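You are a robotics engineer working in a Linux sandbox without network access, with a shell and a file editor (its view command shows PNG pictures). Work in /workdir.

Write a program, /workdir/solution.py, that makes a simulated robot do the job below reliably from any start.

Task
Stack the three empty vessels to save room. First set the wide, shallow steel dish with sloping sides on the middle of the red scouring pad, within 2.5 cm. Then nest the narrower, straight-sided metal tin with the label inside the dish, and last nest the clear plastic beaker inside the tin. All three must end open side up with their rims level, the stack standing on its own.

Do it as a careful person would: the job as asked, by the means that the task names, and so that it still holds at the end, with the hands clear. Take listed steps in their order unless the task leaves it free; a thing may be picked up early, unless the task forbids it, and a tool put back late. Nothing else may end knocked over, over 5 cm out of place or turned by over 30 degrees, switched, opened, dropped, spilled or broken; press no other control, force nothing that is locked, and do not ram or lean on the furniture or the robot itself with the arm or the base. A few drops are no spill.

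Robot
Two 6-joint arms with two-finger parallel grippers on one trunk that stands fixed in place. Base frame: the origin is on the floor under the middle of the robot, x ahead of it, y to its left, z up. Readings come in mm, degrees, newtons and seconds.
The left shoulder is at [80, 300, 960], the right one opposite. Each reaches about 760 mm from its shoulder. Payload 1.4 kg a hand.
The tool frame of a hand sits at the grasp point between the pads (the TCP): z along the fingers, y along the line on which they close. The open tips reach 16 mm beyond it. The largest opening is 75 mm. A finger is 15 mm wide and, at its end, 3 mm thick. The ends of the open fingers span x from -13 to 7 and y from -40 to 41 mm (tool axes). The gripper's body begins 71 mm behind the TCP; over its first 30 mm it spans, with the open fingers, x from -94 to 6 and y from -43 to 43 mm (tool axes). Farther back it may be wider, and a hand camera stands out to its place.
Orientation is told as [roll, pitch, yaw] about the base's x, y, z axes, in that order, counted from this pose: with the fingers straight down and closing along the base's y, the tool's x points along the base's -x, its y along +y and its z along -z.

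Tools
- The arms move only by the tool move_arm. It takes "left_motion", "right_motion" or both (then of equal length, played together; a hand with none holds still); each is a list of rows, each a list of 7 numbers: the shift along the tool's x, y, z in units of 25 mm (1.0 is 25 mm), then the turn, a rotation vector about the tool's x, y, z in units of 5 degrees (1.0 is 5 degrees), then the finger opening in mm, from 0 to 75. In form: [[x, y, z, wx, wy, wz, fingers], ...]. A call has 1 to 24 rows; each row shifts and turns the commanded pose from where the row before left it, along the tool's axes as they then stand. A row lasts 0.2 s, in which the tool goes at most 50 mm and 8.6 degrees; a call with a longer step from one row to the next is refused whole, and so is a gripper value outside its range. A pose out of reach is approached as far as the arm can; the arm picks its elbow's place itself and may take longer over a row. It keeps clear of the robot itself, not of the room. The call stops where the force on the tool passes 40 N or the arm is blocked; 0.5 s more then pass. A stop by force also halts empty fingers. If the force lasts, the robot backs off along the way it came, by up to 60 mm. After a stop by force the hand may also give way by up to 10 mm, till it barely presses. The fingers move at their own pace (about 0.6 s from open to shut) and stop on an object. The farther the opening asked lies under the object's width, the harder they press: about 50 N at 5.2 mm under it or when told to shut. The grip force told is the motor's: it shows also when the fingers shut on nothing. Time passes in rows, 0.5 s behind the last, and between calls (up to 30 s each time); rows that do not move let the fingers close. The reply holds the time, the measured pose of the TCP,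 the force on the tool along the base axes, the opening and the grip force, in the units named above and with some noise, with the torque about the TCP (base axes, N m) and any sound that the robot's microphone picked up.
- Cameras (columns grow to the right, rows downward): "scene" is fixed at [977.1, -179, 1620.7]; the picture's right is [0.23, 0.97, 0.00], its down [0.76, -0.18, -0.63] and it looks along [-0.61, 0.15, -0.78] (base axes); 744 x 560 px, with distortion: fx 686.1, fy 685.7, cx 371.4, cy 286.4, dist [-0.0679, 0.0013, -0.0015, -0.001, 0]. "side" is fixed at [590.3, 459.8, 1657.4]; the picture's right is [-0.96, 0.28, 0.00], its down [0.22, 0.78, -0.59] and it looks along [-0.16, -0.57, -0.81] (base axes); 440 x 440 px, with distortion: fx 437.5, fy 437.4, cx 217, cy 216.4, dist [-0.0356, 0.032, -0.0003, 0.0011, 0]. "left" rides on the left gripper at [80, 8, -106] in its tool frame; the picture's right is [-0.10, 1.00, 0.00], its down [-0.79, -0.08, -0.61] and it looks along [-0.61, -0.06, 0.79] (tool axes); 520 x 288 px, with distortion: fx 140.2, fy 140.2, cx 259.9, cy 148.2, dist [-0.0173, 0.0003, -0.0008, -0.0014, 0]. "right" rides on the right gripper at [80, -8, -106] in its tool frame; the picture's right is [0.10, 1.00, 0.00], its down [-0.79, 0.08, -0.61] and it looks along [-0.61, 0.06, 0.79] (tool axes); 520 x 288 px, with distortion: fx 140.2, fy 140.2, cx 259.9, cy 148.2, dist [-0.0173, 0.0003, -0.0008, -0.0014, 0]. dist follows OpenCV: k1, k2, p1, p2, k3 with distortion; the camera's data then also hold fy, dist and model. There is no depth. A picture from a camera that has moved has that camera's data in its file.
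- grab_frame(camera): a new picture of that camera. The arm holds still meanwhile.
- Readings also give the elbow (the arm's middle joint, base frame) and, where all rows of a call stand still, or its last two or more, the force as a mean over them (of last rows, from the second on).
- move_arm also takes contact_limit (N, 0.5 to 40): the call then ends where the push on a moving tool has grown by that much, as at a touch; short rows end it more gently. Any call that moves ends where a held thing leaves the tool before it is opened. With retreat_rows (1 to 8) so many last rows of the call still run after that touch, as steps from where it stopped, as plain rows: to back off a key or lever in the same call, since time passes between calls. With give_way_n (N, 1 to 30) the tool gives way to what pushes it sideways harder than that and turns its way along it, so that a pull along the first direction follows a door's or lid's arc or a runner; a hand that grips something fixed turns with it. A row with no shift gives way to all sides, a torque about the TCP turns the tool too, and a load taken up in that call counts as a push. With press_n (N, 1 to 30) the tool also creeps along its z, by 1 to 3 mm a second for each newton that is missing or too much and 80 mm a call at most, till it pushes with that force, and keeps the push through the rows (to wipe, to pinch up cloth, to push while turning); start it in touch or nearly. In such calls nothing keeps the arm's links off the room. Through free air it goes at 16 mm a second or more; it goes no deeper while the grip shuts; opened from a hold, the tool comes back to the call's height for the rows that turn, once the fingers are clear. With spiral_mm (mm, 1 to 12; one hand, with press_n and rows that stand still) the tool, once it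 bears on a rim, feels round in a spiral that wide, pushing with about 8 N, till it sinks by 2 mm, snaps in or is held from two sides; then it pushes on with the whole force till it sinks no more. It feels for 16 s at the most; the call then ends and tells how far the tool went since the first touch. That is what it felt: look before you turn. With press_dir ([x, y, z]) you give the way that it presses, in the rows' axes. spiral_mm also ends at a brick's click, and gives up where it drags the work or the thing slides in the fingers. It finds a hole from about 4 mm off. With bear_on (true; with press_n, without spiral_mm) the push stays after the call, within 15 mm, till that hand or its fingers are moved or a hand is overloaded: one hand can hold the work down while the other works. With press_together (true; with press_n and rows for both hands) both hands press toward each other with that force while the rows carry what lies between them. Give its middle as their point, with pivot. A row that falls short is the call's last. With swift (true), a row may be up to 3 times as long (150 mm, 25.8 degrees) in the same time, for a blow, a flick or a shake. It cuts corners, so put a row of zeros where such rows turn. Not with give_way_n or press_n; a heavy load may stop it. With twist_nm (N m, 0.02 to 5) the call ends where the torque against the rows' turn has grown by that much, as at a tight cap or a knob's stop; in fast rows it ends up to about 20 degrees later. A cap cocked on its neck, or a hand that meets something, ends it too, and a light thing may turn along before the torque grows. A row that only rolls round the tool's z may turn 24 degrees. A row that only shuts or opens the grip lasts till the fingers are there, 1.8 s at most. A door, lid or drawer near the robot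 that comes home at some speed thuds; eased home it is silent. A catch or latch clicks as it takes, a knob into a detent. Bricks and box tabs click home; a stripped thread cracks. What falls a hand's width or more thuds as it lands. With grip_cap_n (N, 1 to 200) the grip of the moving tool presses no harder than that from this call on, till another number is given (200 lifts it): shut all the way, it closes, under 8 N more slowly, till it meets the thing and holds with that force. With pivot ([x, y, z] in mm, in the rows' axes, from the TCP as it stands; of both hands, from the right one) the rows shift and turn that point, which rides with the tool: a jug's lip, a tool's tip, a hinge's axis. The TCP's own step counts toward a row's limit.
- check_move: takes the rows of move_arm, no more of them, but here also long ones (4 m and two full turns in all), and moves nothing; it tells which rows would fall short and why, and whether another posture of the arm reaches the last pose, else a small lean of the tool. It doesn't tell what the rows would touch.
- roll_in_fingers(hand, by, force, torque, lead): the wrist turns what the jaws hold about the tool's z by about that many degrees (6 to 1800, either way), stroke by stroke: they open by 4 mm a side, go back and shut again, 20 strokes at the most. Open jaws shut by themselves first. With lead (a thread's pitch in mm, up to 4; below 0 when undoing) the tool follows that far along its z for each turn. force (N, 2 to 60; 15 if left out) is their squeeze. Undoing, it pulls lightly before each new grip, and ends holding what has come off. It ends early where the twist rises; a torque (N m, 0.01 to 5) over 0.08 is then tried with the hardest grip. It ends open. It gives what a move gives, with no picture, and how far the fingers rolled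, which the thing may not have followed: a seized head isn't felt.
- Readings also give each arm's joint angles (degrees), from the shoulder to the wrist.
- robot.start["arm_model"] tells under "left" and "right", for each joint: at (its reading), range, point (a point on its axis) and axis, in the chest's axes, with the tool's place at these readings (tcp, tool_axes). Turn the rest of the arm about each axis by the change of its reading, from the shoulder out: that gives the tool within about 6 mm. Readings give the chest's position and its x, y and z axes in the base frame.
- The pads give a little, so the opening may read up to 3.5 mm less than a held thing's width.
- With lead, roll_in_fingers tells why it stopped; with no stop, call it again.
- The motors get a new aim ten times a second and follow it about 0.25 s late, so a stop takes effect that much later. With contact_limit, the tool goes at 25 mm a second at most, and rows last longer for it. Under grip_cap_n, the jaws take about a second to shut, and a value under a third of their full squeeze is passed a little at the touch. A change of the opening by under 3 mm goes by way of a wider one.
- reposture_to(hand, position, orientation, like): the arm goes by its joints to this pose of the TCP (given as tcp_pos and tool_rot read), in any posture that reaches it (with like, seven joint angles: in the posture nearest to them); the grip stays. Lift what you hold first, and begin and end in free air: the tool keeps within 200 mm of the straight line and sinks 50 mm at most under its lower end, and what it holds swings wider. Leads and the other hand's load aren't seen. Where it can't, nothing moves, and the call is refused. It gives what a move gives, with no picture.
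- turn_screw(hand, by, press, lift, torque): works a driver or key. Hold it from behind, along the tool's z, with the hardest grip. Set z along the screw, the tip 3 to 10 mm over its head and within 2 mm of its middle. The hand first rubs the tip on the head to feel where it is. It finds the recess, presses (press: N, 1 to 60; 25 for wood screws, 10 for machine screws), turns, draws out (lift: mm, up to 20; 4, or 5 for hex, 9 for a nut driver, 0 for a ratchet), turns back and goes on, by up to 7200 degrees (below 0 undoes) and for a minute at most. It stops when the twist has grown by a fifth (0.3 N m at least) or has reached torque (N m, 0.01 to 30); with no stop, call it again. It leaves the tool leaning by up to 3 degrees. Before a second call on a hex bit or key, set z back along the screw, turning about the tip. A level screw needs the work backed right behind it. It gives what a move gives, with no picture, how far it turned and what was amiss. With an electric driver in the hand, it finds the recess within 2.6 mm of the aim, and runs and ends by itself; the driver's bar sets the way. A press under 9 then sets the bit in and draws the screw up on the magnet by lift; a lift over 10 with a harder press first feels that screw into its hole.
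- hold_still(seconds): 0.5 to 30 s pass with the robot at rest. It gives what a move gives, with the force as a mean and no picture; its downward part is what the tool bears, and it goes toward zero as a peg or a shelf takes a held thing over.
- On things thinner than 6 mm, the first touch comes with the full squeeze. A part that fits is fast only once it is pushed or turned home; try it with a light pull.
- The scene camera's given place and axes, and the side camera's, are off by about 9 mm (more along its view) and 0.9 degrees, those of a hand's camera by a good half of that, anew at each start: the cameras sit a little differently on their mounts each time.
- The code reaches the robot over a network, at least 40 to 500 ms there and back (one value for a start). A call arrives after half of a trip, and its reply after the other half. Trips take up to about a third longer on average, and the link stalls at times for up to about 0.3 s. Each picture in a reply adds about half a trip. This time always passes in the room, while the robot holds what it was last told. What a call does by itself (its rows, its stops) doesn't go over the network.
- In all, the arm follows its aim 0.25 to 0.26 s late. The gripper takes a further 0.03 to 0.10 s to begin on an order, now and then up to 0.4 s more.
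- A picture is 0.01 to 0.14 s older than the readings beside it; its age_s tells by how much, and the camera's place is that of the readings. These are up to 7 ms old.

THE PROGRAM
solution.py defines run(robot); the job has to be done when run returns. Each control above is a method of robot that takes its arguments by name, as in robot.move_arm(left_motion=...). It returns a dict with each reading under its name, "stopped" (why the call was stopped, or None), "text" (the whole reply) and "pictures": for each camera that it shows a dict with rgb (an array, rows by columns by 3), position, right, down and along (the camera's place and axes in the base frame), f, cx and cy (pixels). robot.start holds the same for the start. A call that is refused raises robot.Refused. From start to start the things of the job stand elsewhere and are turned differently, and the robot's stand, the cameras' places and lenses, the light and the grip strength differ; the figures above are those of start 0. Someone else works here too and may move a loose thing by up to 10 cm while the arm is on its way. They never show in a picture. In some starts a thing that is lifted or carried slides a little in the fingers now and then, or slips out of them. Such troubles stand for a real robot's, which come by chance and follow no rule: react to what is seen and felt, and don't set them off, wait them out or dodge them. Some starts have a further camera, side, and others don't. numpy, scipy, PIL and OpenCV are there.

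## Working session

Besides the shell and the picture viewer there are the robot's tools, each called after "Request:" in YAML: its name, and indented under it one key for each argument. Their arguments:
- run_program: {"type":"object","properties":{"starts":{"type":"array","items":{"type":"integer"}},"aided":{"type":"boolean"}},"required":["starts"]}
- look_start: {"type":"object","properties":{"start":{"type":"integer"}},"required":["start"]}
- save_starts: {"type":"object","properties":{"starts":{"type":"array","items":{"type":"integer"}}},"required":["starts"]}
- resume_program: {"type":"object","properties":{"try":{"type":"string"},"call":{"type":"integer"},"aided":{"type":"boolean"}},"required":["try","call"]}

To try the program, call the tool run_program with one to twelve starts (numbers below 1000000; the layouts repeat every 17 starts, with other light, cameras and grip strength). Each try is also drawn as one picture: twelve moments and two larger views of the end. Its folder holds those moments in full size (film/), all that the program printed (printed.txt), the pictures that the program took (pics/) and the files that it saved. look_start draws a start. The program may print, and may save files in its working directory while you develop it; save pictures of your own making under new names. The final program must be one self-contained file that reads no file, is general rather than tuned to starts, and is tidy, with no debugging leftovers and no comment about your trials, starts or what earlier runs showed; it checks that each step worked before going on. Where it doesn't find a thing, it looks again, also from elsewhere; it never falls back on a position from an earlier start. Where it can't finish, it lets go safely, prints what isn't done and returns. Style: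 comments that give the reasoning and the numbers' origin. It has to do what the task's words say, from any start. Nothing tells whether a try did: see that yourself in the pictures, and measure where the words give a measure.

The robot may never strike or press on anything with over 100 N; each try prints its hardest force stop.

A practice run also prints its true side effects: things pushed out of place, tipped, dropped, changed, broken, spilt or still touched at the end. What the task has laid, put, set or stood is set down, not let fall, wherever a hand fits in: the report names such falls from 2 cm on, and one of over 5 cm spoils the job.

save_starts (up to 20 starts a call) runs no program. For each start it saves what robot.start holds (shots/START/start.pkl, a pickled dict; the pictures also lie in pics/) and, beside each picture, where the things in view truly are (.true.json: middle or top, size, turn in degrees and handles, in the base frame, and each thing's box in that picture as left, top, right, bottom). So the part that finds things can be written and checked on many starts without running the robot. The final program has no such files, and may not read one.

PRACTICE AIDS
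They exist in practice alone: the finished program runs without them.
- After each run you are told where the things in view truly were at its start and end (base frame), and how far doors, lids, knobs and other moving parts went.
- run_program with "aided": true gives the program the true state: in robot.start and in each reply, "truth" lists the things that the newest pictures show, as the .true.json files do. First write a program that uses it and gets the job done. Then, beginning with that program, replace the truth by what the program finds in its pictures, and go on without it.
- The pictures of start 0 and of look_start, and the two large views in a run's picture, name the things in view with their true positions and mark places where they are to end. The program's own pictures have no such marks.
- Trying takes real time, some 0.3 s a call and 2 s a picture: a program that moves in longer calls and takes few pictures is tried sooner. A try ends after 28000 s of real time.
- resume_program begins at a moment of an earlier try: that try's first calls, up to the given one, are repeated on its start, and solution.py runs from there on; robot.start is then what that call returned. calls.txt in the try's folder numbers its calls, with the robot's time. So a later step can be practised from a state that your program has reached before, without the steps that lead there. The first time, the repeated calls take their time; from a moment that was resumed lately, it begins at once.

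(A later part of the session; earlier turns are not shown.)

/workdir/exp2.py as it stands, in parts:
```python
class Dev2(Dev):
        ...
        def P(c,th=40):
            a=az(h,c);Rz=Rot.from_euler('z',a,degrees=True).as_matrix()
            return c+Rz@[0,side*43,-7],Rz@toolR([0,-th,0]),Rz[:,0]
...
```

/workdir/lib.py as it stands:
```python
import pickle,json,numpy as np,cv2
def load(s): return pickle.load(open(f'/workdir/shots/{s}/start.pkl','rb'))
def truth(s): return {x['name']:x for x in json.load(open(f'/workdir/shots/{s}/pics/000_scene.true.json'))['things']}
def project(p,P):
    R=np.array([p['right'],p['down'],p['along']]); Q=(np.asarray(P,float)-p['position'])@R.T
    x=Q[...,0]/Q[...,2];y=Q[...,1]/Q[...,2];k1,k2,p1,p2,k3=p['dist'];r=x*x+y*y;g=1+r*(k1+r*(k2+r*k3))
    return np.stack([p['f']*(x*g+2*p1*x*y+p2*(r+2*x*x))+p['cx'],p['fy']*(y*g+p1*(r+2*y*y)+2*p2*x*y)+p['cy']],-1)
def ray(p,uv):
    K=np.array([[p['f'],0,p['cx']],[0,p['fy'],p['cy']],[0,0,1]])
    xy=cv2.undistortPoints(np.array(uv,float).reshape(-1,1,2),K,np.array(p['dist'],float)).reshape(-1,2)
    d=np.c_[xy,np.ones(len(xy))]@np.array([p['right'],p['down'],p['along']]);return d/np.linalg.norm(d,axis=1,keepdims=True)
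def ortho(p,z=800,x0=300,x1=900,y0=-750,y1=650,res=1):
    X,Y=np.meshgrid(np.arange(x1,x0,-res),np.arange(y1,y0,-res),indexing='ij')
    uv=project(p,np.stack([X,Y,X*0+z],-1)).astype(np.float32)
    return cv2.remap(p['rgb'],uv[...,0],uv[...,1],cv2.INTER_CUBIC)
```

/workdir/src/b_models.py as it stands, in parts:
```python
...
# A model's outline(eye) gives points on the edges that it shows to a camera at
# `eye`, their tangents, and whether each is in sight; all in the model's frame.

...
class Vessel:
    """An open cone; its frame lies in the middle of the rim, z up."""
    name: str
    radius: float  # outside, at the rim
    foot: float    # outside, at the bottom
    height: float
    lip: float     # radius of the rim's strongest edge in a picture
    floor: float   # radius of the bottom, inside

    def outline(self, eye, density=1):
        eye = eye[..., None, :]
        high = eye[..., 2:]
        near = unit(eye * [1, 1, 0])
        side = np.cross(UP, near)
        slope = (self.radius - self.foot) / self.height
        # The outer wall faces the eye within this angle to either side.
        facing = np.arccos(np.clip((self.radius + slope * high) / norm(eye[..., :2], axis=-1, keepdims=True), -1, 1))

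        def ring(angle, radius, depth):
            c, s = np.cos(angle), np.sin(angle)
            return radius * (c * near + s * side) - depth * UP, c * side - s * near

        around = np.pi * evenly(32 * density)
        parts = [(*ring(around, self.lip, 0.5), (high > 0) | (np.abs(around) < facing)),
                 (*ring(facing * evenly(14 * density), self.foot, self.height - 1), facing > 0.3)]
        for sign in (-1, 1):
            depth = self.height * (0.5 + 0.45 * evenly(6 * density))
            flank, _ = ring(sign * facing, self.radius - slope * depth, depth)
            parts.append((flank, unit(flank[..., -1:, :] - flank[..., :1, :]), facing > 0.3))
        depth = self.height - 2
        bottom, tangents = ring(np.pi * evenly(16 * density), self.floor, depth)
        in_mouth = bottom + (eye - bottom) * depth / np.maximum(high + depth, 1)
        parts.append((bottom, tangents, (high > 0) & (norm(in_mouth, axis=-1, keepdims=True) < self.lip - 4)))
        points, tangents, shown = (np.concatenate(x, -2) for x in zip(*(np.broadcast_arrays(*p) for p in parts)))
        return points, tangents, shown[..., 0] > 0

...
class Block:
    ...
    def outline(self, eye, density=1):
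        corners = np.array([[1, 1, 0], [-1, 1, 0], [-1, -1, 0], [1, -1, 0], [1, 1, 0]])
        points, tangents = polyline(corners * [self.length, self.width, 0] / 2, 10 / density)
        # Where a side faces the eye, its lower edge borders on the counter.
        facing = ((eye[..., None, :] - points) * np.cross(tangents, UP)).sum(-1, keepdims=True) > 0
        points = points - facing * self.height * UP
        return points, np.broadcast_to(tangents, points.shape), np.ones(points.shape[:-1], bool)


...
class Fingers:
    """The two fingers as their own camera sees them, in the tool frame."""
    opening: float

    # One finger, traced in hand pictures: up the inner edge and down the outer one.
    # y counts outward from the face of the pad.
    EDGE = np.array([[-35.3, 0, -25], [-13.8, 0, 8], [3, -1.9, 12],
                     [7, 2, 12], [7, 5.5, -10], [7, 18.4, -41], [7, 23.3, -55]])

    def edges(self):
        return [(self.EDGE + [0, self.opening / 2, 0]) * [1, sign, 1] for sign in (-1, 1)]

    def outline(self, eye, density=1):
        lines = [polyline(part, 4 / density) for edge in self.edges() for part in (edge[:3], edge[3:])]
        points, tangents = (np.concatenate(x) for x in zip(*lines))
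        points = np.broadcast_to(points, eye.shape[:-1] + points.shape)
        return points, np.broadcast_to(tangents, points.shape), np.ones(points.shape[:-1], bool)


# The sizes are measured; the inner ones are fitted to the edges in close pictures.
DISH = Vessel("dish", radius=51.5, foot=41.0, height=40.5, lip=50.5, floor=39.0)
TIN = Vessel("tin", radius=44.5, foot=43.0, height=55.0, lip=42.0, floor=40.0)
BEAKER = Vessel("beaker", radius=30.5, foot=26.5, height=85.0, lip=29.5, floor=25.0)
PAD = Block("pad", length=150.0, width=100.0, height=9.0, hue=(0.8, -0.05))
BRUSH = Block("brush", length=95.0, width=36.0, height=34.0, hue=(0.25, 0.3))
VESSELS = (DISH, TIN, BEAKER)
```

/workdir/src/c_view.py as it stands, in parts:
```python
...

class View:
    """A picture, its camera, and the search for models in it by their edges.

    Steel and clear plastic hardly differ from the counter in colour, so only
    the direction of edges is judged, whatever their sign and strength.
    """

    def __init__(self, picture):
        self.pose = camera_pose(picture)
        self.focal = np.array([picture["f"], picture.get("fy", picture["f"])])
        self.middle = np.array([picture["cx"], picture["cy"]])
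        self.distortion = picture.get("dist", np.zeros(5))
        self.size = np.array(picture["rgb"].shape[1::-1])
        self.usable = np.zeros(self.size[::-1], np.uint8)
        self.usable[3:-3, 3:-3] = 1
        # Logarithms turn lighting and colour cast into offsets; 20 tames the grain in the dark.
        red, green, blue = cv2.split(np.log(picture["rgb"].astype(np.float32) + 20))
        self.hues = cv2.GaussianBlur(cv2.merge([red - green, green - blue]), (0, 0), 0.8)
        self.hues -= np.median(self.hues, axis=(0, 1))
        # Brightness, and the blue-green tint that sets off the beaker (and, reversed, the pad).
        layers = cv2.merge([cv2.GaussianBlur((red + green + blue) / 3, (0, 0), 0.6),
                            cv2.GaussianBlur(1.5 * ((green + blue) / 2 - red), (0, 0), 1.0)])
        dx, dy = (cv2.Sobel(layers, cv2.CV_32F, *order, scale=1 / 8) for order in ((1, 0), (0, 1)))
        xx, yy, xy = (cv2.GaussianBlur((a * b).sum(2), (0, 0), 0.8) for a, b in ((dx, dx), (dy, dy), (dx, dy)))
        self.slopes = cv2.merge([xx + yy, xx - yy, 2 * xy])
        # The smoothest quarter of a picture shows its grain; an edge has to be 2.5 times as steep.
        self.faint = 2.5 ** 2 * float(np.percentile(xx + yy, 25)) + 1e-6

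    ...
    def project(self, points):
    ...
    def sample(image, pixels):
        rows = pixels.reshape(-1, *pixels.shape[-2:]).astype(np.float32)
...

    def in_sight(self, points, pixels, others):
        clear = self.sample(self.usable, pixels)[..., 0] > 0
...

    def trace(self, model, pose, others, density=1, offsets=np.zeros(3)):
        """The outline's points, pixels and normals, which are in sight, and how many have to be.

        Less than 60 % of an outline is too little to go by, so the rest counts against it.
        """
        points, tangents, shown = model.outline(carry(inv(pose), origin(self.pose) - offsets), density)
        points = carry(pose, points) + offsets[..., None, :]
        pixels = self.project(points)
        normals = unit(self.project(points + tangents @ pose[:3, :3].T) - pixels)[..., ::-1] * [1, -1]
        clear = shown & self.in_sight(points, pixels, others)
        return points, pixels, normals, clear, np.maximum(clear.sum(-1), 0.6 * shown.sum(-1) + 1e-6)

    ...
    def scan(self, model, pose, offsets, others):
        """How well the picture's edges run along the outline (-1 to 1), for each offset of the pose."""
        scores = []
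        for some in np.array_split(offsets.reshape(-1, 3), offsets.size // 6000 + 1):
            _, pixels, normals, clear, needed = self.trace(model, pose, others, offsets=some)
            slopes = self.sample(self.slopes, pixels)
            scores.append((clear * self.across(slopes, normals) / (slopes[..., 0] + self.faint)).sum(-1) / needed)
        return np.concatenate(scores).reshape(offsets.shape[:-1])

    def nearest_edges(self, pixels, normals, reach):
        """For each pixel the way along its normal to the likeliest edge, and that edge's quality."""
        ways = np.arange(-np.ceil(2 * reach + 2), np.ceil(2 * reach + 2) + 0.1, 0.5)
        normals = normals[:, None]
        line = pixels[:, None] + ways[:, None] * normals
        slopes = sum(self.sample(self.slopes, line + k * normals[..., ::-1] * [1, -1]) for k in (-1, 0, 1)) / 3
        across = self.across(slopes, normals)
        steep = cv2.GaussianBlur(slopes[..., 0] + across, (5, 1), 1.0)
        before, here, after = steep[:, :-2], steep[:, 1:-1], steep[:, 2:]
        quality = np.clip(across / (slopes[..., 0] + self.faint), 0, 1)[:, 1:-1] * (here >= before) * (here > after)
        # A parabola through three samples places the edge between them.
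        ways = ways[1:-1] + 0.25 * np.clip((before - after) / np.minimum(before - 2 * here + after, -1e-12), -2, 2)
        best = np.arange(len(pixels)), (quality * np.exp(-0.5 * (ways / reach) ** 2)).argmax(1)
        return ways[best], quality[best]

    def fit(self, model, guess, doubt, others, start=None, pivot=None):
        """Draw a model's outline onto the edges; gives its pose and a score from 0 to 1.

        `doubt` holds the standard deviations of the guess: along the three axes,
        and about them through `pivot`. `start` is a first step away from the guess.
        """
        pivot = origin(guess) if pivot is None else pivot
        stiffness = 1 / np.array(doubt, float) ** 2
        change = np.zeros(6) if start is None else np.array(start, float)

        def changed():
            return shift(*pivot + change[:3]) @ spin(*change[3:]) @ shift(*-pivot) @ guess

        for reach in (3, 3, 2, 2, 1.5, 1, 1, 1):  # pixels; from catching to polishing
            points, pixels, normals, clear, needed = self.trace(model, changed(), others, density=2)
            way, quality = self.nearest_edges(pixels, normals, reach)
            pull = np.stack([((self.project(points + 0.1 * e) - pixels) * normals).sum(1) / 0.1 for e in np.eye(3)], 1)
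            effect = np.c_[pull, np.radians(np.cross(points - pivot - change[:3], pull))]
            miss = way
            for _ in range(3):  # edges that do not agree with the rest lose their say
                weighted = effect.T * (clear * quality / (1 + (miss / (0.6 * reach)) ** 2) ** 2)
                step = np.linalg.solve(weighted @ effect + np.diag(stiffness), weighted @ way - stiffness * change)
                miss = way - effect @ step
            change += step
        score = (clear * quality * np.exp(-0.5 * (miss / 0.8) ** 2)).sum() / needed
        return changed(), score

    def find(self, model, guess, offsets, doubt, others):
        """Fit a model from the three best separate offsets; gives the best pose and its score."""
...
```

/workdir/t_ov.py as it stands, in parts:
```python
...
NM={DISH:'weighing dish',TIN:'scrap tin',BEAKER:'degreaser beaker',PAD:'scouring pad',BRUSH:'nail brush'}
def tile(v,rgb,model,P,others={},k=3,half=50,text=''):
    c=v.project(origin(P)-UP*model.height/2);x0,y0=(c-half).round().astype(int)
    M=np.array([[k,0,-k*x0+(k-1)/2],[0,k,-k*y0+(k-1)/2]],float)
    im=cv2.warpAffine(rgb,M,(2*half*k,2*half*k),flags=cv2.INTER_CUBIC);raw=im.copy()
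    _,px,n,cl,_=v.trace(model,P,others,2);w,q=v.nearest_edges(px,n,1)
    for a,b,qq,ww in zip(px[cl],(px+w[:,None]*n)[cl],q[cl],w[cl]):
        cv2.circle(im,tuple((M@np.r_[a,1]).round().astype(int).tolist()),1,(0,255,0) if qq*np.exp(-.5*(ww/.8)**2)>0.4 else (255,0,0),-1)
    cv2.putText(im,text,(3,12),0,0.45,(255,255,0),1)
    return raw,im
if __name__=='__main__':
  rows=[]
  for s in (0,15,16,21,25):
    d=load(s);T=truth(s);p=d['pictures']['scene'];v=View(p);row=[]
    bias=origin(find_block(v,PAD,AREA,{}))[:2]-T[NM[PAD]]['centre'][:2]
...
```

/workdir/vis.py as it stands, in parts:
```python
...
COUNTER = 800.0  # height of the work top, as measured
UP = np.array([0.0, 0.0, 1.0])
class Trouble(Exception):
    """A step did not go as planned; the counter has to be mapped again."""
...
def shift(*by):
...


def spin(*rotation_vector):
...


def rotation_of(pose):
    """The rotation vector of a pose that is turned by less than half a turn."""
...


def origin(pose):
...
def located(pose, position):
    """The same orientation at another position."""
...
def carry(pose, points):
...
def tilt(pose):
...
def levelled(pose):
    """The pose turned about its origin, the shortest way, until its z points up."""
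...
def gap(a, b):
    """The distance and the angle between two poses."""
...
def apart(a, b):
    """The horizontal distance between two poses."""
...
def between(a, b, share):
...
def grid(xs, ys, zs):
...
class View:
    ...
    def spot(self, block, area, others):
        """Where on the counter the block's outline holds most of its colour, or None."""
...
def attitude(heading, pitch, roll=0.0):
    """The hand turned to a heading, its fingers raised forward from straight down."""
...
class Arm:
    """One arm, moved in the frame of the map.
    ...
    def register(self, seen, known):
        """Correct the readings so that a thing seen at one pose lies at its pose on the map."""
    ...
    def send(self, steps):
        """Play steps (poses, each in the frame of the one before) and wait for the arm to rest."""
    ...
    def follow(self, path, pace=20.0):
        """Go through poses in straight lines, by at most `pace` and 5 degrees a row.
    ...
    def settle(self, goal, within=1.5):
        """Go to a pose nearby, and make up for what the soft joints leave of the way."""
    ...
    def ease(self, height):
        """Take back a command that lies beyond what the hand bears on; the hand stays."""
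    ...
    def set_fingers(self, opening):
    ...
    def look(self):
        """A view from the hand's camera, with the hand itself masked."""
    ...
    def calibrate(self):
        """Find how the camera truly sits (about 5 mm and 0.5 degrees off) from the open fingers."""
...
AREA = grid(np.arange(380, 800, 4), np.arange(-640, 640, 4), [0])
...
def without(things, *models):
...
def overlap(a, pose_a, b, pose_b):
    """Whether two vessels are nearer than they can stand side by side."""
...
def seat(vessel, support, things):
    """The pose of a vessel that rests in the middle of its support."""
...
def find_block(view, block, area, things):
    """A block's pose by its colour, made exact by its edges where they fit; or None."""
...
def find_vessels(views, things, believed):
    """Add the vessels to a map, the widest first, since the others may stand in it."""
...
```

View /workdir/pics/m1.png

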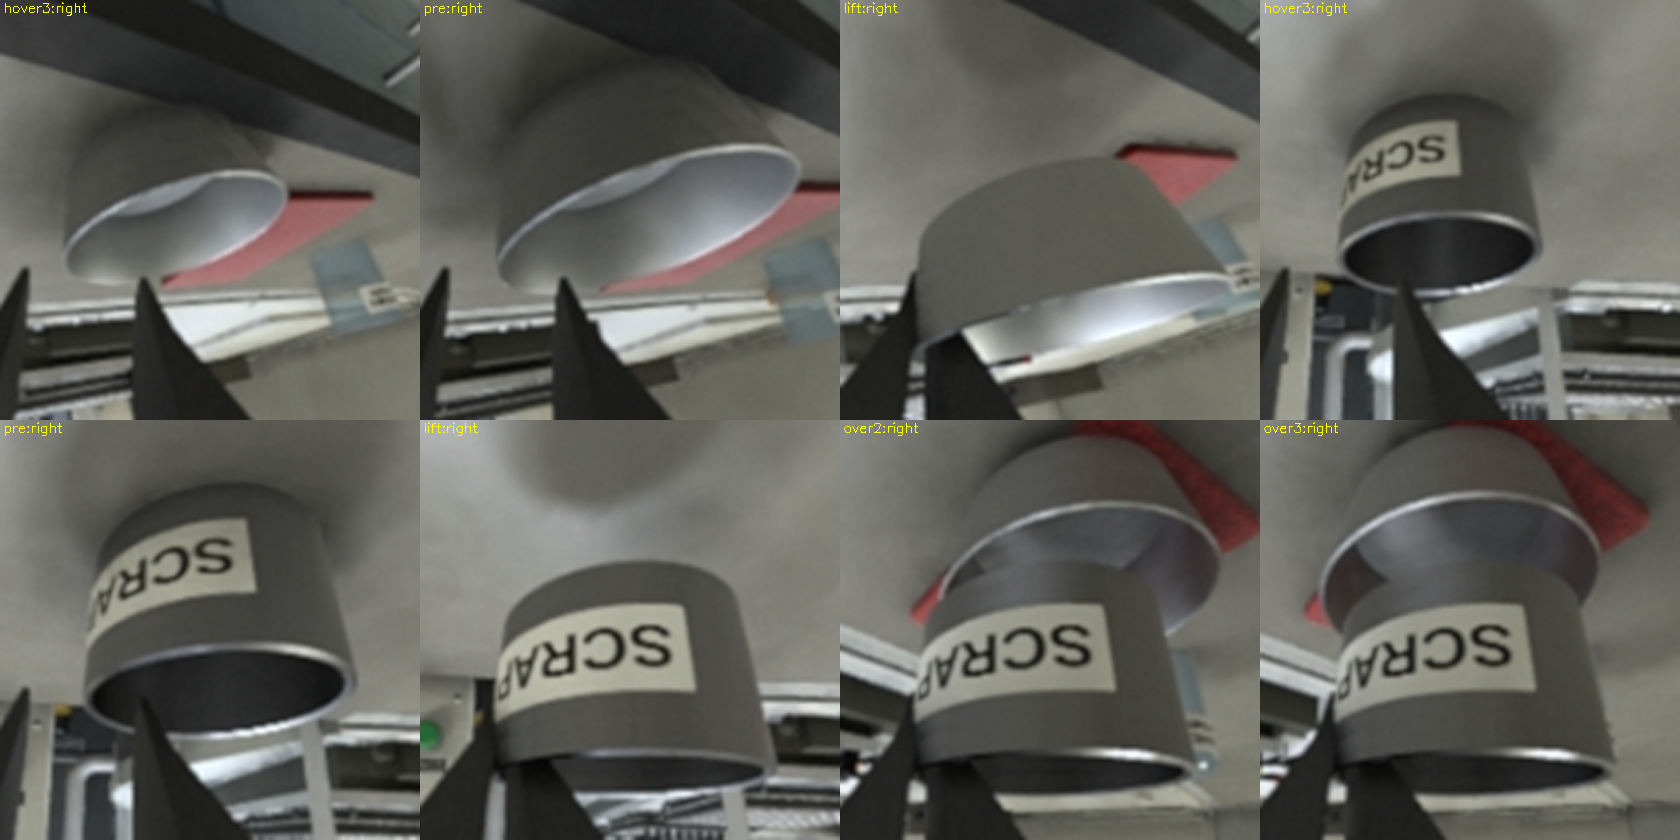

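```bash
cd /workdir && python - <<'EOF'
s=open('src/b_models.py').read()
s=s.replace("""# `eye`, their tangents, and whether each is in sight; all in the model's frame.""",
"""# `eye`, their tangents (both in the model's frame), and how each point looks:
UNSEEN, EDGE, GLEAM = 0, 1, 2  # a gleam is a thin bright line
""")
s=s.replace("""    lip: float     # radius of the rim's strongest edge in a picture
    floor: float   # radius of the bottom, inside
""","""    lip: float     # along the middle of the rim
    floor: float   # inside, at the bottom
    rim: int       # how the rim looks
    sole: float = 2.0
    drop: float = 0.5
    heel: float = 1.0
""")
s=s.replace("(*ring(around, self.lip, 0.5), (high > 0) | (np.abs(around) < facing))","(*ring(around, self.lip, self.drop), self.rim * ((high > 0) | (np.abs(around) < facing)))")
s=s.replace("self.foot, self.height - 1)","self.foot, self.height - self.heel)").replace("depth = self.height - 2\n","depth = self.height - self.sole\n")
s=s.replace("points, tangents, shown = (np","points, tangents, looks = (np").replace("return points, tangents, shown[..., 0] > 0","return points, tangents, looks[..., 0]")
s=s.replace("np.ones(points.shape[:-1], bool)","np.full(points.shape[:-1], EDGE)")
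s=s.replace("    EDGE = np.array([[-35.3","    TRACE = np.array([[-35.3").replace("                     [7, 2, 12]","                      [7, 2, 12]").replace("(self.EDGE +","(self.TRACE +")
s=s.replace("lip=50.5, floor=39.0)","lip=50.5, floor=39.0, rim=GLEAM)").replace("lip=42.0, floor=40.0)","lip=43.5, floor=40.0, rim=GLEAM)").replace("floor=25.0)","floor=25.0, rim=EDGE)")
open('src/b_models.py','w').write(s)
s=open('src/c_view.py').read()
s=s.replace("""        dx, dy = (cv2.Sobel(layers""","""        self.brightness = layers[..., 0].copy()
        dx, dy = (cv2.Sobel(layers""")
s=s.replace("points, tangents, shown = model.outline","points, tangents, looks = model.outline")
s=s.replace("""        clear = shown & self.in_sight(points, pixels, others)
        return points, pixels, normals, clear, np.maximum(clear.sum(-1), 0.6 * shown.sum(-1) + 1e-6)""",
"""        least = 0.6 * (looks > UNSEEN).sum(-1) + 1e-6
        looks = looks * self.in_sight(points, pixels, others)
        return points, pixels, normals, looks, np.maximum((looks > UNSEEN).sum(-1), least)""")
s=s.replace("_, pixels, normals, clear, needed = self.trace(model, pose, others, offsets=some)","_, pixels, normals, looks, needed = self.trace(model, pose, others, offsets=some)")
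s=s.replace("scores.append((clear * self.across(slopes, normals) / (slopes[..., 0] + self.faint)).sum(-1) / needed)",
"""agreement = self.across(slopes, normals) / (slopes[..., 0] + self.faint)
            scores.append(((looks > UNSEEN) * agreement).sum(-1) / needed)""")
a=s.index("    def nearest_edges");b=s.index("    def fit(")
s=s[:a]+'''    def nearest_edges(self, pixels, normals, looks, reach):
        """For each pixel the way along its normal to the likeliest edge or gleam, and its quality."""
        ways = np.arange(-np.ceil(2 * reach + 3), np.ceil(2 * reach + 3) + 0.1, 0.5)
        normals = normals[:, None]
        lines = [pixels[:, None] + ways[:, None] * normals + k * normals[..., ::-1] * [1, -1] for k in (-1, 0, 1)]
        slopes, brightness = (sum(self.sample(image, line) for line in lines) / 3 for image in (self.slopes, self.brightness))
        across = self.across(slopes, normals)
        quality = np.clip(across / (slopes[..., 0] + self.faint), 0, 1) * (looks > UNSEEN)[:, None]
        # A gleam has two edges; its middle is where it outshines its surroundings most.
        shine = np.exp(brightness[..., 0] - brightness.mean(1))
        shine = cv2.GaussianBlur(shine, (9, 1), 1.4) - cv2.GaussianBlur(shine, (15, 1), 2.8)
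        gleams = (looks == GLEAM)[:, None]
        quality *= np.where(gleams, np.clip(shine / (GL * self.faint ** 0.5), 0, 1), 1)
        strength = np.where(gleams, shine, cv2.GaussianBlur(slopes[..., 0] + across, (5, 1), 1.0))
        before, here, after = strength[:, :-2], strength[:, 1:-1], strength[:, 2:]
        quality = quality[:, 1:-1] * (here >= before) * (here > after)
        # A parabola through three samples places the peak between them.
        ways = ways[1:-1] + 0.25 * np.clip((before - after) / np.minimum(before - 2 * here + after, -1e-12), -2, 2)
        best = np.arange(len(pixels)), (quality * np.exp(-0.5 * (ways / reach) ** 2)).argmax(1)
        return ways[best], quality[best]

'''+s[b:]
s=s.replace("points, pixels, normals, clear, needed = self.trace(model, changed()","points, pixels, normals, looks, needed = self.trace(model, changed()")
s=s.replace("self.nearest_edges(pixels, normals, reach)","self.nearest_edges(pixels, normals, looks, reach)").replace("(clear * quality / (1","(quality / (1").replace("score = (clear * quality *","score = (quality *")
s=s.replace("class View:","GL = 0.5\nclass View:")
open('src/c_view.py','w').write(s)
s=open('t_ov.py').read()
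s=s.replace("w,q=v.nearest_edges(px,n,1)","w,q=v.nearest_edges(px,n,cl,1);cl=cl>0")
open('t_ov.py','w').write(s)
EOF
cat > mk.sh <<'EOF'
cd /workdir
cat src/a_head.py src/b_models.py src/c_view.py src/d_arm.py src/e_map.py $(ls src/f_*.py src/g_*.py 2>/dev/null) > vis.py
EOF
sh mk.sh
cat > t_cal2.py <<'EOF'
import sys,os,dataclasses as dc
from vis import *
import vis
from lib import load,truth
from t_ov import NM
S=sorted(int(x) for x in os.listdir('shots'))
def collect():
  D=[]
  for s in S:
    d=load(s);T=truth(s)
    for cam in('scene','side'):
        if cam not in d['pictures'] or s==6: continue
        v=View(d['pictures'][cam]);v.hues0=None
        pad=find_block(v,PAD,AREA,{})
        if pad is None: continue
        bias=origin(pad)[:2]-T[NM[PAD]]['centre'][:2]
        if norm(bias)>45: continue
        del v.hues
        D.append((v,{m.name:T[NM[m]]['centre'][:2]+bias for m in VESSELS}))
  return D
def calib(m,D,keys,rounds=5):
    span=np.arange(-12,13,3);P=[]
    for v,c in D:
        p,sc=v.find(m,shift(*c[m.name],800+m.height),grid(span,span,[0]),(10,10,6,.7,.7,.1),{})
        if sc>0.36: P.append((v,p))
    for it in range(rounds):
        H=np.eye(len(keys))*0.5;g=np.zeros(len(keys));sc=[]
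        for v,p0 in P:
            g0=shift(p0[0,3],p0[1,3],800+m.height);sig=np.array((10,10,6,.7,.7,.1))
            p,s=v.fit(m,g0,sig,{});sc.append(s)
            pts,px,n,l,_=v.trace(m,p,{},2);w,q=v.nearest_edges(px,n,l,1.2)
            pull=np.stack([((v.project(pts+0.1*e)-px)*n).sum(1)/0.1 for e in np.eye(3)],1)
            J=np.c_[pull,np.radians(np.cross(pts-origin(p),pull))]
            K=np.stack([((v.trace(dc.replace(m,**{k:getattr(m,k)+0.05}),p,{},2)[1]-px)*n).sum(1)/0.05 for k in keys],1)
            W=q/(1+(w/1.0)**2)**2*0.3
            x=np.r_[origin(p)-origin(g0),rotation_of(p)]
            A=J.T@(W[:,None]*J)+np.diag(1/sig**2);B=J.T@(W[:,None]*K)
            H+=K.T@(W[:,None]*K)-B.T@np.linalg.solve(A,B);g+=K.T@(W*w)-B.T@np.linalg.solve(A,J.T@(W*w)-x/sig**2)
        d=np.linalg.solve(H,g);m=dc.replace(m,**{k:round(getattr(m,k)+1.3*x,2) for k,x in zip(keys,d)})
    r=[v.fit(m,shift(p[0,3],p[1,3],800+m.height),(10,10,3,5,5,.1),{}) for v,p in P]
    print(m,'\n n',len(P),'score %.3f'%np.mean(sc),'tilt pct',np.percentile([tilt(p) for p,_ in r],[50,80,95,100]).round(1))
    return m
if __name__=='__main__':
  D=collect()
  for m in VESSELS: calib(m,D,['radius','foot','lip','floor','sole','heel'])
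EOF
time python t_cal2.py
```

```text
Vessel(name='dish', radius=np.float64(52.57), foot=np.float64(39.14), height=40.5, lip=np.float64(50.47), floor=np.float64(39.78), rim=2, sole=np.float64(1.53), drop=0.5, heel=np.float64(-4.96)) 
 n 70 score 0.565 tilt pct [1.1 1.5 2.9 7.9]
Vessel(name='tin', radius=np.float64(43.27), foot=np.float64(41.74), height=55.0, lip=np.float64(43.97), floor=np.float64(39.57), rim=2, sole=np.float64(0.99), drop=0.5, heel=np.float64(-1.28)) 
 n 64 score 0.617 tilt pct [0.7 1.2 2.7 5.2]
Vessel(name='beaker', radius=np.float64(30.47), foot=np.float64(25.72), height=85.0, lip=np.float64(30.09), floor=np.float64(26.35), rim=1, sole=np.float64(1.93), drop=0.5, heel=np.float64(-0.55)) 
 n 69 score 0.500 tilt pct [1.5 3.5 6.3 7.1]
real	1m19.597s
user	1m5.082s
sys	0m0.705s
```

```bash
cd /workdir && python - <<'EOF'
s=open('src/b_models.py').read()
s=s.replace("    sole: float = 2.0","    sole: float = 1.5").replace("heel: float = 1.0","heel: float = 0.0")
s=s.replace("radius=51.5, foot=41.0, height=40.5, lip=50.5, floor=39.0","radius=51.0, foot=41.0, height=40.5, lip=50.5, floor=39.8")
s=s.replace("radius=44.5, foot=43.0, height=55.0, lip=43.5, floor=40.0","radius=43.3, foot=42.5, height=55.0, lip=43.9, floor=40.0")
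s=s.replace("radius=30.5, foot=26.5, height=85.0, lip=29.5, floor=25.0","radius=30.5, foot=26.0, height=85.0, lip=30.0, floor=26.0")
open('src/b_models.py','w').write(s)
EOF
cat > src/f_plan.py <<'EOF'
# ------------------------------------------------------------------- planning

@dataclass(frozen=True)
class Grip:
    """A way to hold a vessel.

    Dish and tin are wider than the fingers open, so their wall is pinched, on
    the left (side 1) or right (-1); the beaker is taken whole (side 0).
    """
    vessel: Vessel
    side: int
    pitch: float

    @property
    def opening(self):
        return 40.0 if self.side else 75.0

    @property
    def tool(self):
        """The hand's pose in the vessel's frame, at heading 0."""
        vessel = self.vessel
        # The tips end 20 to 25 under the rim; nested, tin and beaker stand 30 above the next rim.
        depth = 5.0 if self.side else 9.0
        slope = (vessel.radius - vessel.foot) / vessel.height
        # Flat fingers lie over the wall mostly behind their pads, so they reach a little further.
        ahead = max(self.pitch - 40, 0) / 5 * abs(self.side)
        return (shift(ahead, self.side * (vessel.lip - 1 - slope * depth), -depth)
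                @ attitude(0, self.pitch, -self.side * np.degrees(np.arctan(slope))))


def grips(vessel):
    """A raised hand reaches further, but its camera comes nearer to the counter."""
    if vessel is BEAKER:
        return [Grip(vessel, 0, pitch) for pitch in range(30, 71, 5)]
    return [Grip(vessel, side, pitch) for side in (1, -1) for pitch in range(30, 61, 5)]


def hand_parts(pose, opening):
    """Balls that enclose fingers, body, motor, camera and its bracket: middles and radii."""
    half = opening / 2
    balls = np.array([[0, half + 2, 7, 10], [-8, half + 4, -20, 15], [-14, half + 8, -50, 21],
                      [-20, 20, -88, 28], [-68, 20, -88, 28], [-44, 0, -135, 45], [83, 5, -118, 21], [45, 5, -130, 22]])
    balls = np.r_[balls, balls * [1, -1, 1, 1]]
    return carry(pose, balls[:, :3]), balls[:, 3]


def gaps(middles, radii, things):
    """For each ball and thing, how far the ball is beside the thing and how far above it."""
    tops = np.array([origin(pose) for pose in things.values()]).reshape(-1, 3)
    beside = norm(middles[:, None, :2] - tops[:, :2], axis=-1) - radii[:, None] - [model.radius for model in things]
    return beside, (middles[:, 2] - radii)[:, None] - tops[:, 2]


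def stance(arm, tool, opening, place, rise, things):
    """The best heading for a hand at a vessel's place: (cost, the vessel's pose turned to it).

    `tool` is the hand's pose in the vessel's frame; it has to be able to lift by `rise`.
    """
    others = {model: pose for model, pose in things.items() if model is PAD or apart(pose, place) > 25}
    # Switches stand behind the counter. Room is sure only up to x = 660, and as far as the vessels stand.
    back = max([660] + [pose[0, 3] + model.radius for model, pose in things.items() if model in VESSELS])
    best = np.inf, None
    for swing in range(-30, 31, 10):
        turned = place @ spin(0, 0, arm.heading(place) + swing)
        turned = place @ spin(0, 0, arm.heading(turned @ tool) + swing)
        stretch = max(arm.stretch(shift(0, 0, up) @ turned @ tool) for up in (0, rise))
        middles, radii = hand_parts(turned @ tool, opening)
        room = min(np.maximum(*gaps(middles, radii, others)).min(initial=99), (middles[:, 2] - radii).min() - COUNTER)
        if stretch < arm.FULL_STRETCH and room > 3:
            cost = (0.1 * abs(swing) + 0.02 * max(stretch - 465, 0) ** 2 + 0.06 * max(25 - room, 0) ** 2
                    + max((middles[:, 0] + radii).max() - back, 0))
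            best = min(best, (cost, turned), key=lambda x: x[0])
    return best


def rise_over(vessel, goal, things):
    """How far above its goal a vessel hangs with its bottom 12 mm over all that lies there."""
    tops = [pose[2, 3] for model, pose in things.items() if model is not vessel and apart(pose, goal) < model.radius]
    return max([COUNTER, *tops]) + 12 + vessel.height - goal[2, 3]


def best_grip(arms, vessel, goal, things):
    """The best way to bring a vessel to a goal with one hand: (cost, arm, grip)."""
    best = np.inf, None, None
    for arm, grip in itertools.product(arms, grips(vessel)):
        # At a pitch of 40 degrees the hand's camera has the best view of load and target.
        cost = 0.3 * abs(grip.pitch - 40)
        for place in (things[vessel], goal):
            if cost < best[0]:
                cost += stance(arm, grip.tool, grip.opening, place, rise_over(vessel, place, things), things)[0]
        best = min(best, (cost, arm, grip), key=lambda x: x[0])
    return best


def free_places(vessel, things, footholds):
    """Poses to stand a vessel on the counter, 30 mm clear of all other things.

    The counter's edges are not mapped, but it lies between any two places where things have stood.
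    """
    spots = {tuple((a + share * (b - a))[:2] // 15 * 15 + 7.5)
             for a, b in itertools.combinations(footholds, 2) for share in np.linspace(0, 1, 9)}
    places = [shift(x, y, COUNTER + vessel.height) for x, y in sorted(spots)]
    return [place for place in places
            if all(apart(place, pose) > vessel.radius + model.radius + 30 for model, pose in without(things, vessel).items())]


def route(arm, goal, things):
    """Poses on a straight way to a goal, raised where the hand or its load needs it.

    The way is kept low, so that a vessel that slips out lands on its bottom.
    """
    count = int(gap(arm.pose, goal)[0] / 15 + gap(arm.pose, goal)[1] / 5) + 2
    poses = [between(arm.pose, goal, share) for share in np.linspace(0, 1, count)]
    lifts = []
    for pose in poses:
        middles, radii = hand_parts(pose, arm.opening)
        if arm.load:
            # The load counts as a ball as wide as it is, whose lowest point is its bottom.
            bottom = carry(pose @ arm.held, -arm.load.height * UP)
            middles, radii = np.r_[middles, [bottom + arm.load.radius * UP]], np.r_[radii, arm.load.radius]
        beside, above = gaps(middles, radii, without(things, arm.load))
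        lowest = min(above[beside < 20].min(initial=99), (middles[:, 2] - radii).min() - COUNTER)
        # The soft joints sag by up to 10 mm on the way, and the map is about as far off.
        lifts.append(max(HEADROOM - lowest, 0))
    ramps = [max(lift - apart(pose, other) for lift, other in zip(lifts, poses)) for pose in poses]
    return [shift(0, 0, ramp) @ pose for ramp, pose in zip(ramps, poses)] + [goal]


HEADROOM = 25.0


EOF
cat > src/g_job.py <<'EOF'
# -------------------------------------------------------------------- the job

STEPS = ((DISH, PAD), (TIN, DISH), (BEAKER, TIN))


class Job:
    def __init__(self, robot):
        self.robot = robot
        self.arms = [Arm(robot, "left"), Arm(robot, "right")]
        self.things = {}
        self.footholds = []
        self.camera_shifts = {}

    # ---- moving about

    def travel(self, arm, goal):
        arm.follow(route(arm, goal, self.things), pace=20 if arm.load else 30)

    def park(self, arm):
        """Draw the hand back from the counter, out of the other's way and of the cameras' sight."""
        heading = 15 * arm.outward
        goal = shift(*arm.base) @ spin(0, 0, heading) @ shift(280, 0, 20) @ attitude(0, 25)
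        if gap(arm.pose, goal)[0] > 40:
            self.travel(arm, goal)

    def overlook(self, arm):
        """Look down on the hand's half of the counter, from 80 mm above the tallest vessel."""
        arm.opening = 75.0
        high = located(arm.pose, np.r_[origin(arm.pose)[:2], 965])
        arm.follow([high, shift(500, 250 * arm.outward, 965) @ attitude(-7 * arm.outward, 5)], pace=30)
        # Here the dark fingers stand out against the counter.
        arm.calibrate()
        return arm.look()

    # ---- mapping

    def survey(self, from_above):
        """Map the counter with the fixed cameras, and if asked with those of the hands as well."""
        views = {}
        for arm in self.arms:
            if from_above:
                views[arm.hand] = self.overlook(arm)
            self.park(arm)
        for camera in ("side", "scene"):
            if camera in self.robot.start["pictures"]:
                views[camera] = View(self.robot.grab_frame(camera=camera)["pictures"][camera])
        believed = {model: pose for model, pose in self.things.items() if model in VESSELS}
        pads = {camera: find_block(view, PAD, AREA, believed) for camera, view in views.items()}
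        pads = {camera: pose for camera, pose in pads.items() if pose is not None}
        if not pads:
            self.things = without(self.things, PAD)
            return
        # Each camera is some 15 mm off in its own way, so the views are laid over each other at the pad.
        # The first map lies at their mean; later ones keep to it by the last camera in the list.
        lead = list(pads)[-1]
        if lead not in self.camera_shifts:
            middle = np.mean([origin(pose) for pose in pads.values()], axis=0)
            self.camera_shifts[lead] = shift(*middle - origin(pads[lead]))
        things = {PAD: self.camera_shifts[lead] @ pads[lead]}
        aligned = [(views[camera].moved(shift(*origin(things[PAD]) - origin(pad)) @ views[camera].pose),
                    12 if camera in ("side", "scene") else 24) for camera, pad in reversed(pads.items())]
        find_vessels(aligned, things, believed)
        for view, _ in aligned:
            brush = None if BRUSH in things else view.spot(BRUSH, AREA, things)
            if brush is not None:
                things[BRUSH] = brush
        self.things = things
        self.footholds += [origin(pose) for pose in things.values()
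                           if all(norm((origin(pose) - old)[:2]) > 25 for old in self.footholds)]

    def missing(self):
        return [model.name for model in (PAD, *VESSELS) if model not in self.things]

    def seated(self, vessel, support):
        pose = self.things[vessel]
        # The dish may lie 25 mm off, less what the map may be wrong; the others have no more room than this.
        return apart(pose, self.things[support]) < 18 and tilt(pose) < 8

    def next_move(self):
        """The vessel to move and its support (None: put it aside), or None when all is done."""
        for k, (vessel, support) in enumerate(STEPS):
            if not self.seated(vessel, support):
                for other in reversed(VESSELS[k + 1:]):
                    if any(overlap(other, self.things[other], vessel, self.things[x]) for x in (vessel, support)):
                        return other, None
                return vessel, support
        return None

    # ---- looking closely

    def sight(self, arm, view, model, first):
        """Find a thing of the map in a hand's view and register the arm by it; tells if it was moved."""
        known = self.things[model] if tilt(self.things[model]) > 8 else levelled(self.things[model])
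        others = without(self.things, model, arm.load)
        if arm.load:
            others[arm.load] = arm.pose @ arm.held
        # After a long way the readings may be 30 mm and 5 degrees off, after a short one a third of that.
        slack, lean = (36, 4) if first else (12, 2)
        span, heights = np.arange(-slack, slack + 1, 3), np.arange(-slack / 2, slack / 2 + 1, 6)
        doubt = (10, 10, 10, lean, lean, lean)
        seen, score = view.find(model, known, grid(span, span, heights), doubt, others)
        if score < 0.45:
            # Someone may have moved it, by up to 100 mm.
            span = np.arange(-135, 136, 3)
            if model is PAD:
                guess = view.spot(PAD, grid(span, span, [0]) + origin(known) * [1, 1, 0], others)
                span = np.arange(-18, 19, 3)
            else:
                guess = known
            if guess is not None:
                seen, score = max((seen, score), view.find(model, guess, grid(span, span, heights), doubt, others),
                                  key=lambda x: x[1])
        if score < 0.33:
            raise Trouble(f"the {arm.hand} camera does not see the {model.name}")
        moved = apart(seen, known) > slack
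        if moved:
            known = located(levelled(seen) if model is PAD else known, np.r_[origin(seen)[:2], known[2, 3]])
            self.things[model] = known
        arm.register(seen, known)
        return moved

    def check_load(self, arm, view):
        """See that the vessel is still in the fingers, and how it lies there."""
        if arm.width < 1.5:
            raise Trouble(f"the {arm.load.name} is not in the fingers")
        in_hand = view.moved(arm.mount)
        # It is held fast across the pads, and can only slide along them and turn between them.
        doubt = (4, 2, 4, 3, 8, 3)
        fits = [in_hand.fit(arm.load, arm.held, doubt, {}, start=(0, 0, down, 0, turn, 0), pivot=np.zeros(3))
                for down in (0, 5) for turn in (0, -7, 7)]
        held, score = max(fits, key=lambda x: x[1])
        if score > 0.35:
            arm.held = held

    # ---- picking and placing

    def pick(self, arm, grip):
        vessel = grip.vessel

        def grasp():
            cost, turned = stance(arm, grip.tool, grip.opening, self.things[vessel], 0, self.things)
            if turned is None:
                raise Trouble(f"the {arm.hand} hand does not get at the {vessel.name}")
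            return turned @ grip.tool

        arm.opening = grip.opening
        for _ in range(3):
            # From behind the fingers' line and a little above, the whole vessel is in view.
            self.travel(arm, shift(0, 0, 35) @ grasp() @ shift(0, 0, -70))
            if self.sight(arm, arm.look(), vessel, first=True):
                continue
            goal = grasp()
            arm.settle(shift(0, 0, 38) @ goal, within=4)  # the tips are 15 mm above the rim
            if not self.sight(arm, arm.look(), vessel, first=False):
                break
        else:
            raise Trouble(f"the {vessel.name} does not stay in its place")
        arm.settle(shift(0, 0, 30) @ goal)
        arm.settle(goal)
        if gap(arm.pose, goal)[0] > 6:
            raise Trouble(f"the fingers do not get round the {vessel.name}")
        held = inv(arm.pose) @ goal @ inv(grip.tool)
        arm.set_fingers(0)
        narrowest, widest = (1.5, 12) if grip.side else (50, 66)
        if not narrowest < arm.width < widest:
            raise Trouble(f"the fingers closed to {arm.width} mm, which is not the {vessel.name}")
        # Closing has drawn the vessel into the middle between the pads.
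        arm.load, arm.held = vessel, shift(0, inv(grip.tool)[1, 3] - held[1, 3], 0) @ held
        arm.rise(rise_over(vessel, self.things[vessel], self.things) + HEADROOM - 8)
        self.check_load(arm, arm.look())

    def hang_over(self, arm, place):
        """Carry the load above a place; gives the load's pose there, turned to suit the arm, and its rise."""
        rise = rise_over(arm.load, place, self.things)
        cost, turned = stance(arm, inv(arm.held), arm.width, place, rise, without(self.things, arm.load))
        if turned is None:
            raise Trouble(f"the {arm.hand} hand does not get the {arm.load.name} to its place")
        self.travel(arm, shift(0, 0, rise + HEADROOM - 8) @ turned @ inv(arm.held))
        return turned, rise

    def stack(self, arm, support):
        """Bring the load level over the middle of its support, by sight, and set it down."""
        vessel, goal, first = arm.load, None, True
        for _ in range(9):
            if goal is None:
                goal, rise = self.hang_over(arm, seat(vessel, support, {**self.things, support: levelled(self.things[support])}))
                first = True
            view = arm.look()
            self.check_load(arm, view)
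            if self.sight(arm, view, support, first):
                goal = None
                continue
            over, load = shift(0, 0, rise) @ goal, arm.pose @ arm.held
            # The tin has 6 mm of room in the dish and stays as tilted as it is put in.
            exact = 2.0 if vessel is TIN else 3.5
            if not first and apart(load, over) < exact and tilt(load) < 0.75 * exact:
                return self.set_down(arm, goal)
            arm.settle(over @ inv(arm.held), within=1.0)
            first = False
        raise Trouble(f"the {vessel.name} does not come to lie over the {support.name}")

    def set_down(self, arm, goal):
        """Lower the load until it is borne, let go and lift the fingers clear.

        The force readings drown in friction, but a borne hand falls behind its command.
        """
        vessel, target = arm.load, goal @ inv(arm.held)
        behind = 0.0
        while behind < 7:
            height = arm.pose[2, 3] - target[2, 3]
            if height < -25:
                raise Trouble(f"nothing bears the {vessel.name}")
            step = np.clip(height - 6, 4, 12)
            # The way is corrected sideways only as long as the load surely hangs free.
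            arm.follow([shift(0, 0, height - step) @ target if height > 12 and behind < 2
                        else shift(0, 0, -step) @ arm.pose], pace=6)
            behind = max(behind + step - (height - (arm.pose[2, 3] - target[2, 3])) - 0.5, 0)
        if height > 16:
            arm.rise(20)
            raise Trouble(f"the {vessel.name} met something {height:.0f} mm above its place")
        arm.ease(behind - 1)
        self.things[vessel], arm.load = goal, None
        arm.set_fingers(min(arm.width + 20, 72))
        arm.rise(40)

    def put_aside(self, arm, near):
        """Stand the load on the free place that is nearest to a pose and within the arm's reach."""
        for place in sorted(free_places(arm.load, self.things, self.footholds), key=lambda place: apart(place, near)):
            if stance(arm, inv(arm.held), arm.width, place, 12, without(self.things, arm.load))[0] < 40:
                goal, _ = self.hang_over(arm, place)
                return self.set_down(arm, goal)
        raise Trouble(f"there is no free place for the {arm.load.name}")

    def plan(self, vessel, support):
        """Arm and grip for a move, and the free place to go to if it cannot go to the support."""
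        things = self.things
        goal = support and seat(vessel, support, things)
        cost, arm, grip = best_grip(self.arms, vessel, goal, things) if support else (np.inf, None, None)
        # Handing a vessel on by way of the counter is worth it only where the direct way is tight.
        best = cost - 45, arm, grip, None
        if cost > 45:
            for place in free_places(vessel, things, self.footholds):
                if apart(place, things[vessel]) > 40:
                    cost, arm, grip = best_grip(self.arms, vessel, place, things)
                    if support and cost < best[0]:
                        cost += best_grip(self.arms, vessel, goal, {**things, vessel: place})[0]
                    best = min(best, (cost + 0.01 * apart(place, things[vessel]), arm, grip, place), key=lambda x: x[0])
        if best[1] is None:
            raise Trouble(f"no hand can move the {vessel.name} to its place")
        return best[1:]

    def move(self, vessel, support):
        arm, grip, place = self.plan(vessel, support)
        print(f"The {arm.hand} hand puts the {vessel.name} " + ("aside." if place is not None else f"on the {support.name}."))
        try:
            self.pick(arm, grip)
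            if place is None:
                self.stack(arm, support)
            else:
                self.put_aside(arm, place)
        except Trouble:
            self.free_hand(arm)
            raise

    def free_hand(self, arm):
        """After trouble: stand whatever is still held on the counter, and lift the hand clear."""
        if arm.load:
            arm.send([])
            if arm.width > 1.5:
                return self.put_aside(arm, self.things[arm.load])
        arm.load = None
        arm.set_fingers(min(arm.width + 20, 75))
        arm.rise(40)

    def work(self):
        """Returns what is left undone, or None."""
        # Three moves do the job; the rest are for handing on and for setting things right.
        for turn in range(12):
            try:
                self.survey(from_above=turn == 0)
                if self.missing():
                    self.survey(from_above=True)
                if self.missing():
                    return "not found, or not upright: " + ", ".join(self.missing())
                move = self.next_move()
                if move is None:
                    return None
                self.move(*move)
            except Trouble as trouble:
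                print(f"Trouble: {trouble}.")
        return "gave up"


def run(robot):
    undone = Job(robot).work()
    print(f"Not done: {undone}." if undone else "The three vessels are stacked on the pad.")
EOF
sh mk.sh
cat > t_plan.py <<'EOF'
import sys,time
from vis import *
from lib import load,truth
from t_ov import NM
class R:
    def __init__(s,d): s.start=d
for s in range(17):
    d=load(s);T=truth(s);job=Job(R(d));t0=time.time()
    job.things={m:shift(*T[NM[m]]['centre'][:2],800+m.height)@spin(0,0,T[NM[m]]['yaw'] if m not in VESSELS else 0) for m in NM if NM[m] in T}
    job.footholds=[origin(p) for p in job.things.values()];line='%2d'%s
    for k in range(7):
        mv=job.next_move()
        if mv is None: break
        try: arm,grip,place=job.plan(*mv)
        except Trouble as t: line+=' FAIL '+str(t);break
        goal=place if place is not None else seat(*mv,job.things)
        c=[stance(arm,grip.tool,grip.opening,p,rise_over(mv[0],p,job.things),job.things) for p in(job.things[mv[0]],goal)]
        line+=' | %s %s s%+d p%d c%.0f+%.0f%s'%(mv[0].name[0],arm.hand[0],grip.side,grip.pitch,c[0][0],c[1][0],' RELAY%s'%origin(place)[:2].round() if place is not None else '')
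        job.things[mv[0]]=goal
    print(line,'%.1fs'%(time.time()-t0))
EOF
python t_plan.py
```

```text
 0 | d l s-1 p40 c6+6 | t r s+1 p55 c0+0 | b l s+0 p40 c0+0 0.2s
 1 | d r s+1 p55 c9+7 | t r s+1 p60 c5+7 | b r s+0 p70 c3+0 0.2s
 2 | d l s+1 p40 c6+6 | t r s+1 p55 c0+3 | b l s+0 p40 c0+0 0.2s
 3 | d l s-1 p45 c6+6 | t r s+1 p60 c5+1 | b l s+0 p50 c0+1 0.2s
 4 | d r s+1 p45 c6+6 | t r s+1 p50 c0+0 | b r s+0 p50 c1+0 0.2s
 5 | d l s+1 p50 c5+5 | t l s+1 p60 c32+0 | b l s+0 p60 c5+0 0.2s
 6 | d r s+1 p40 c6+6 | t r s+1 p45 c0+0 | b r s+0 p50 c0+0 0.2s
 7 | d r s+1 p50 c5+5 | t r s-1 p50 c0+0 | b l s+0 p40 c1+0 0.2s
 8 | d l s-1 p45 c6+6 | t r s+1 p55 c0+0 | b l s+0 p40 c0+1 0.2s
 9 | d r s+1 p40 c6+6 | t r s+1 p40 c0+0 | b r s+0 p50 c2+0 0.2s
10 | d l s-1 p50 c5+5 | t l s+1 p50 c1+0 | b l s+0 p40 c0+1 0.2s
11 | d r s-1 p40 c8+9 | t r s+1 p40 c0+0 | b l s+0 p50 c0+0 0.2s
12 | d r s+1 p40 c6+6 | t r s+1 p55 c2+0 | b l s+0 p65 c0+1 0.2s
13 | d r s-1 p45 c6+7 | t r s+1 p55 c0+0 | b l s+0 p60 c0+0 0.2s
14 | d r s+1 p50 c5+5 | t r s+1 p50 c0+1 | b l s+0 p40 c0+1 0.2s
15 | d r s+1 p50 c6+5 | t r s+1 p45 c0+1 | b l s+0 p40 c0+0 0.2s
16 | d l s-1 p40 c6+6 | t r s+1 p55 c0+0 RELAY[578.  38.] | t l s-1 p40 c0+0 | b l s+0 p40 c0+0 1.6s
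```

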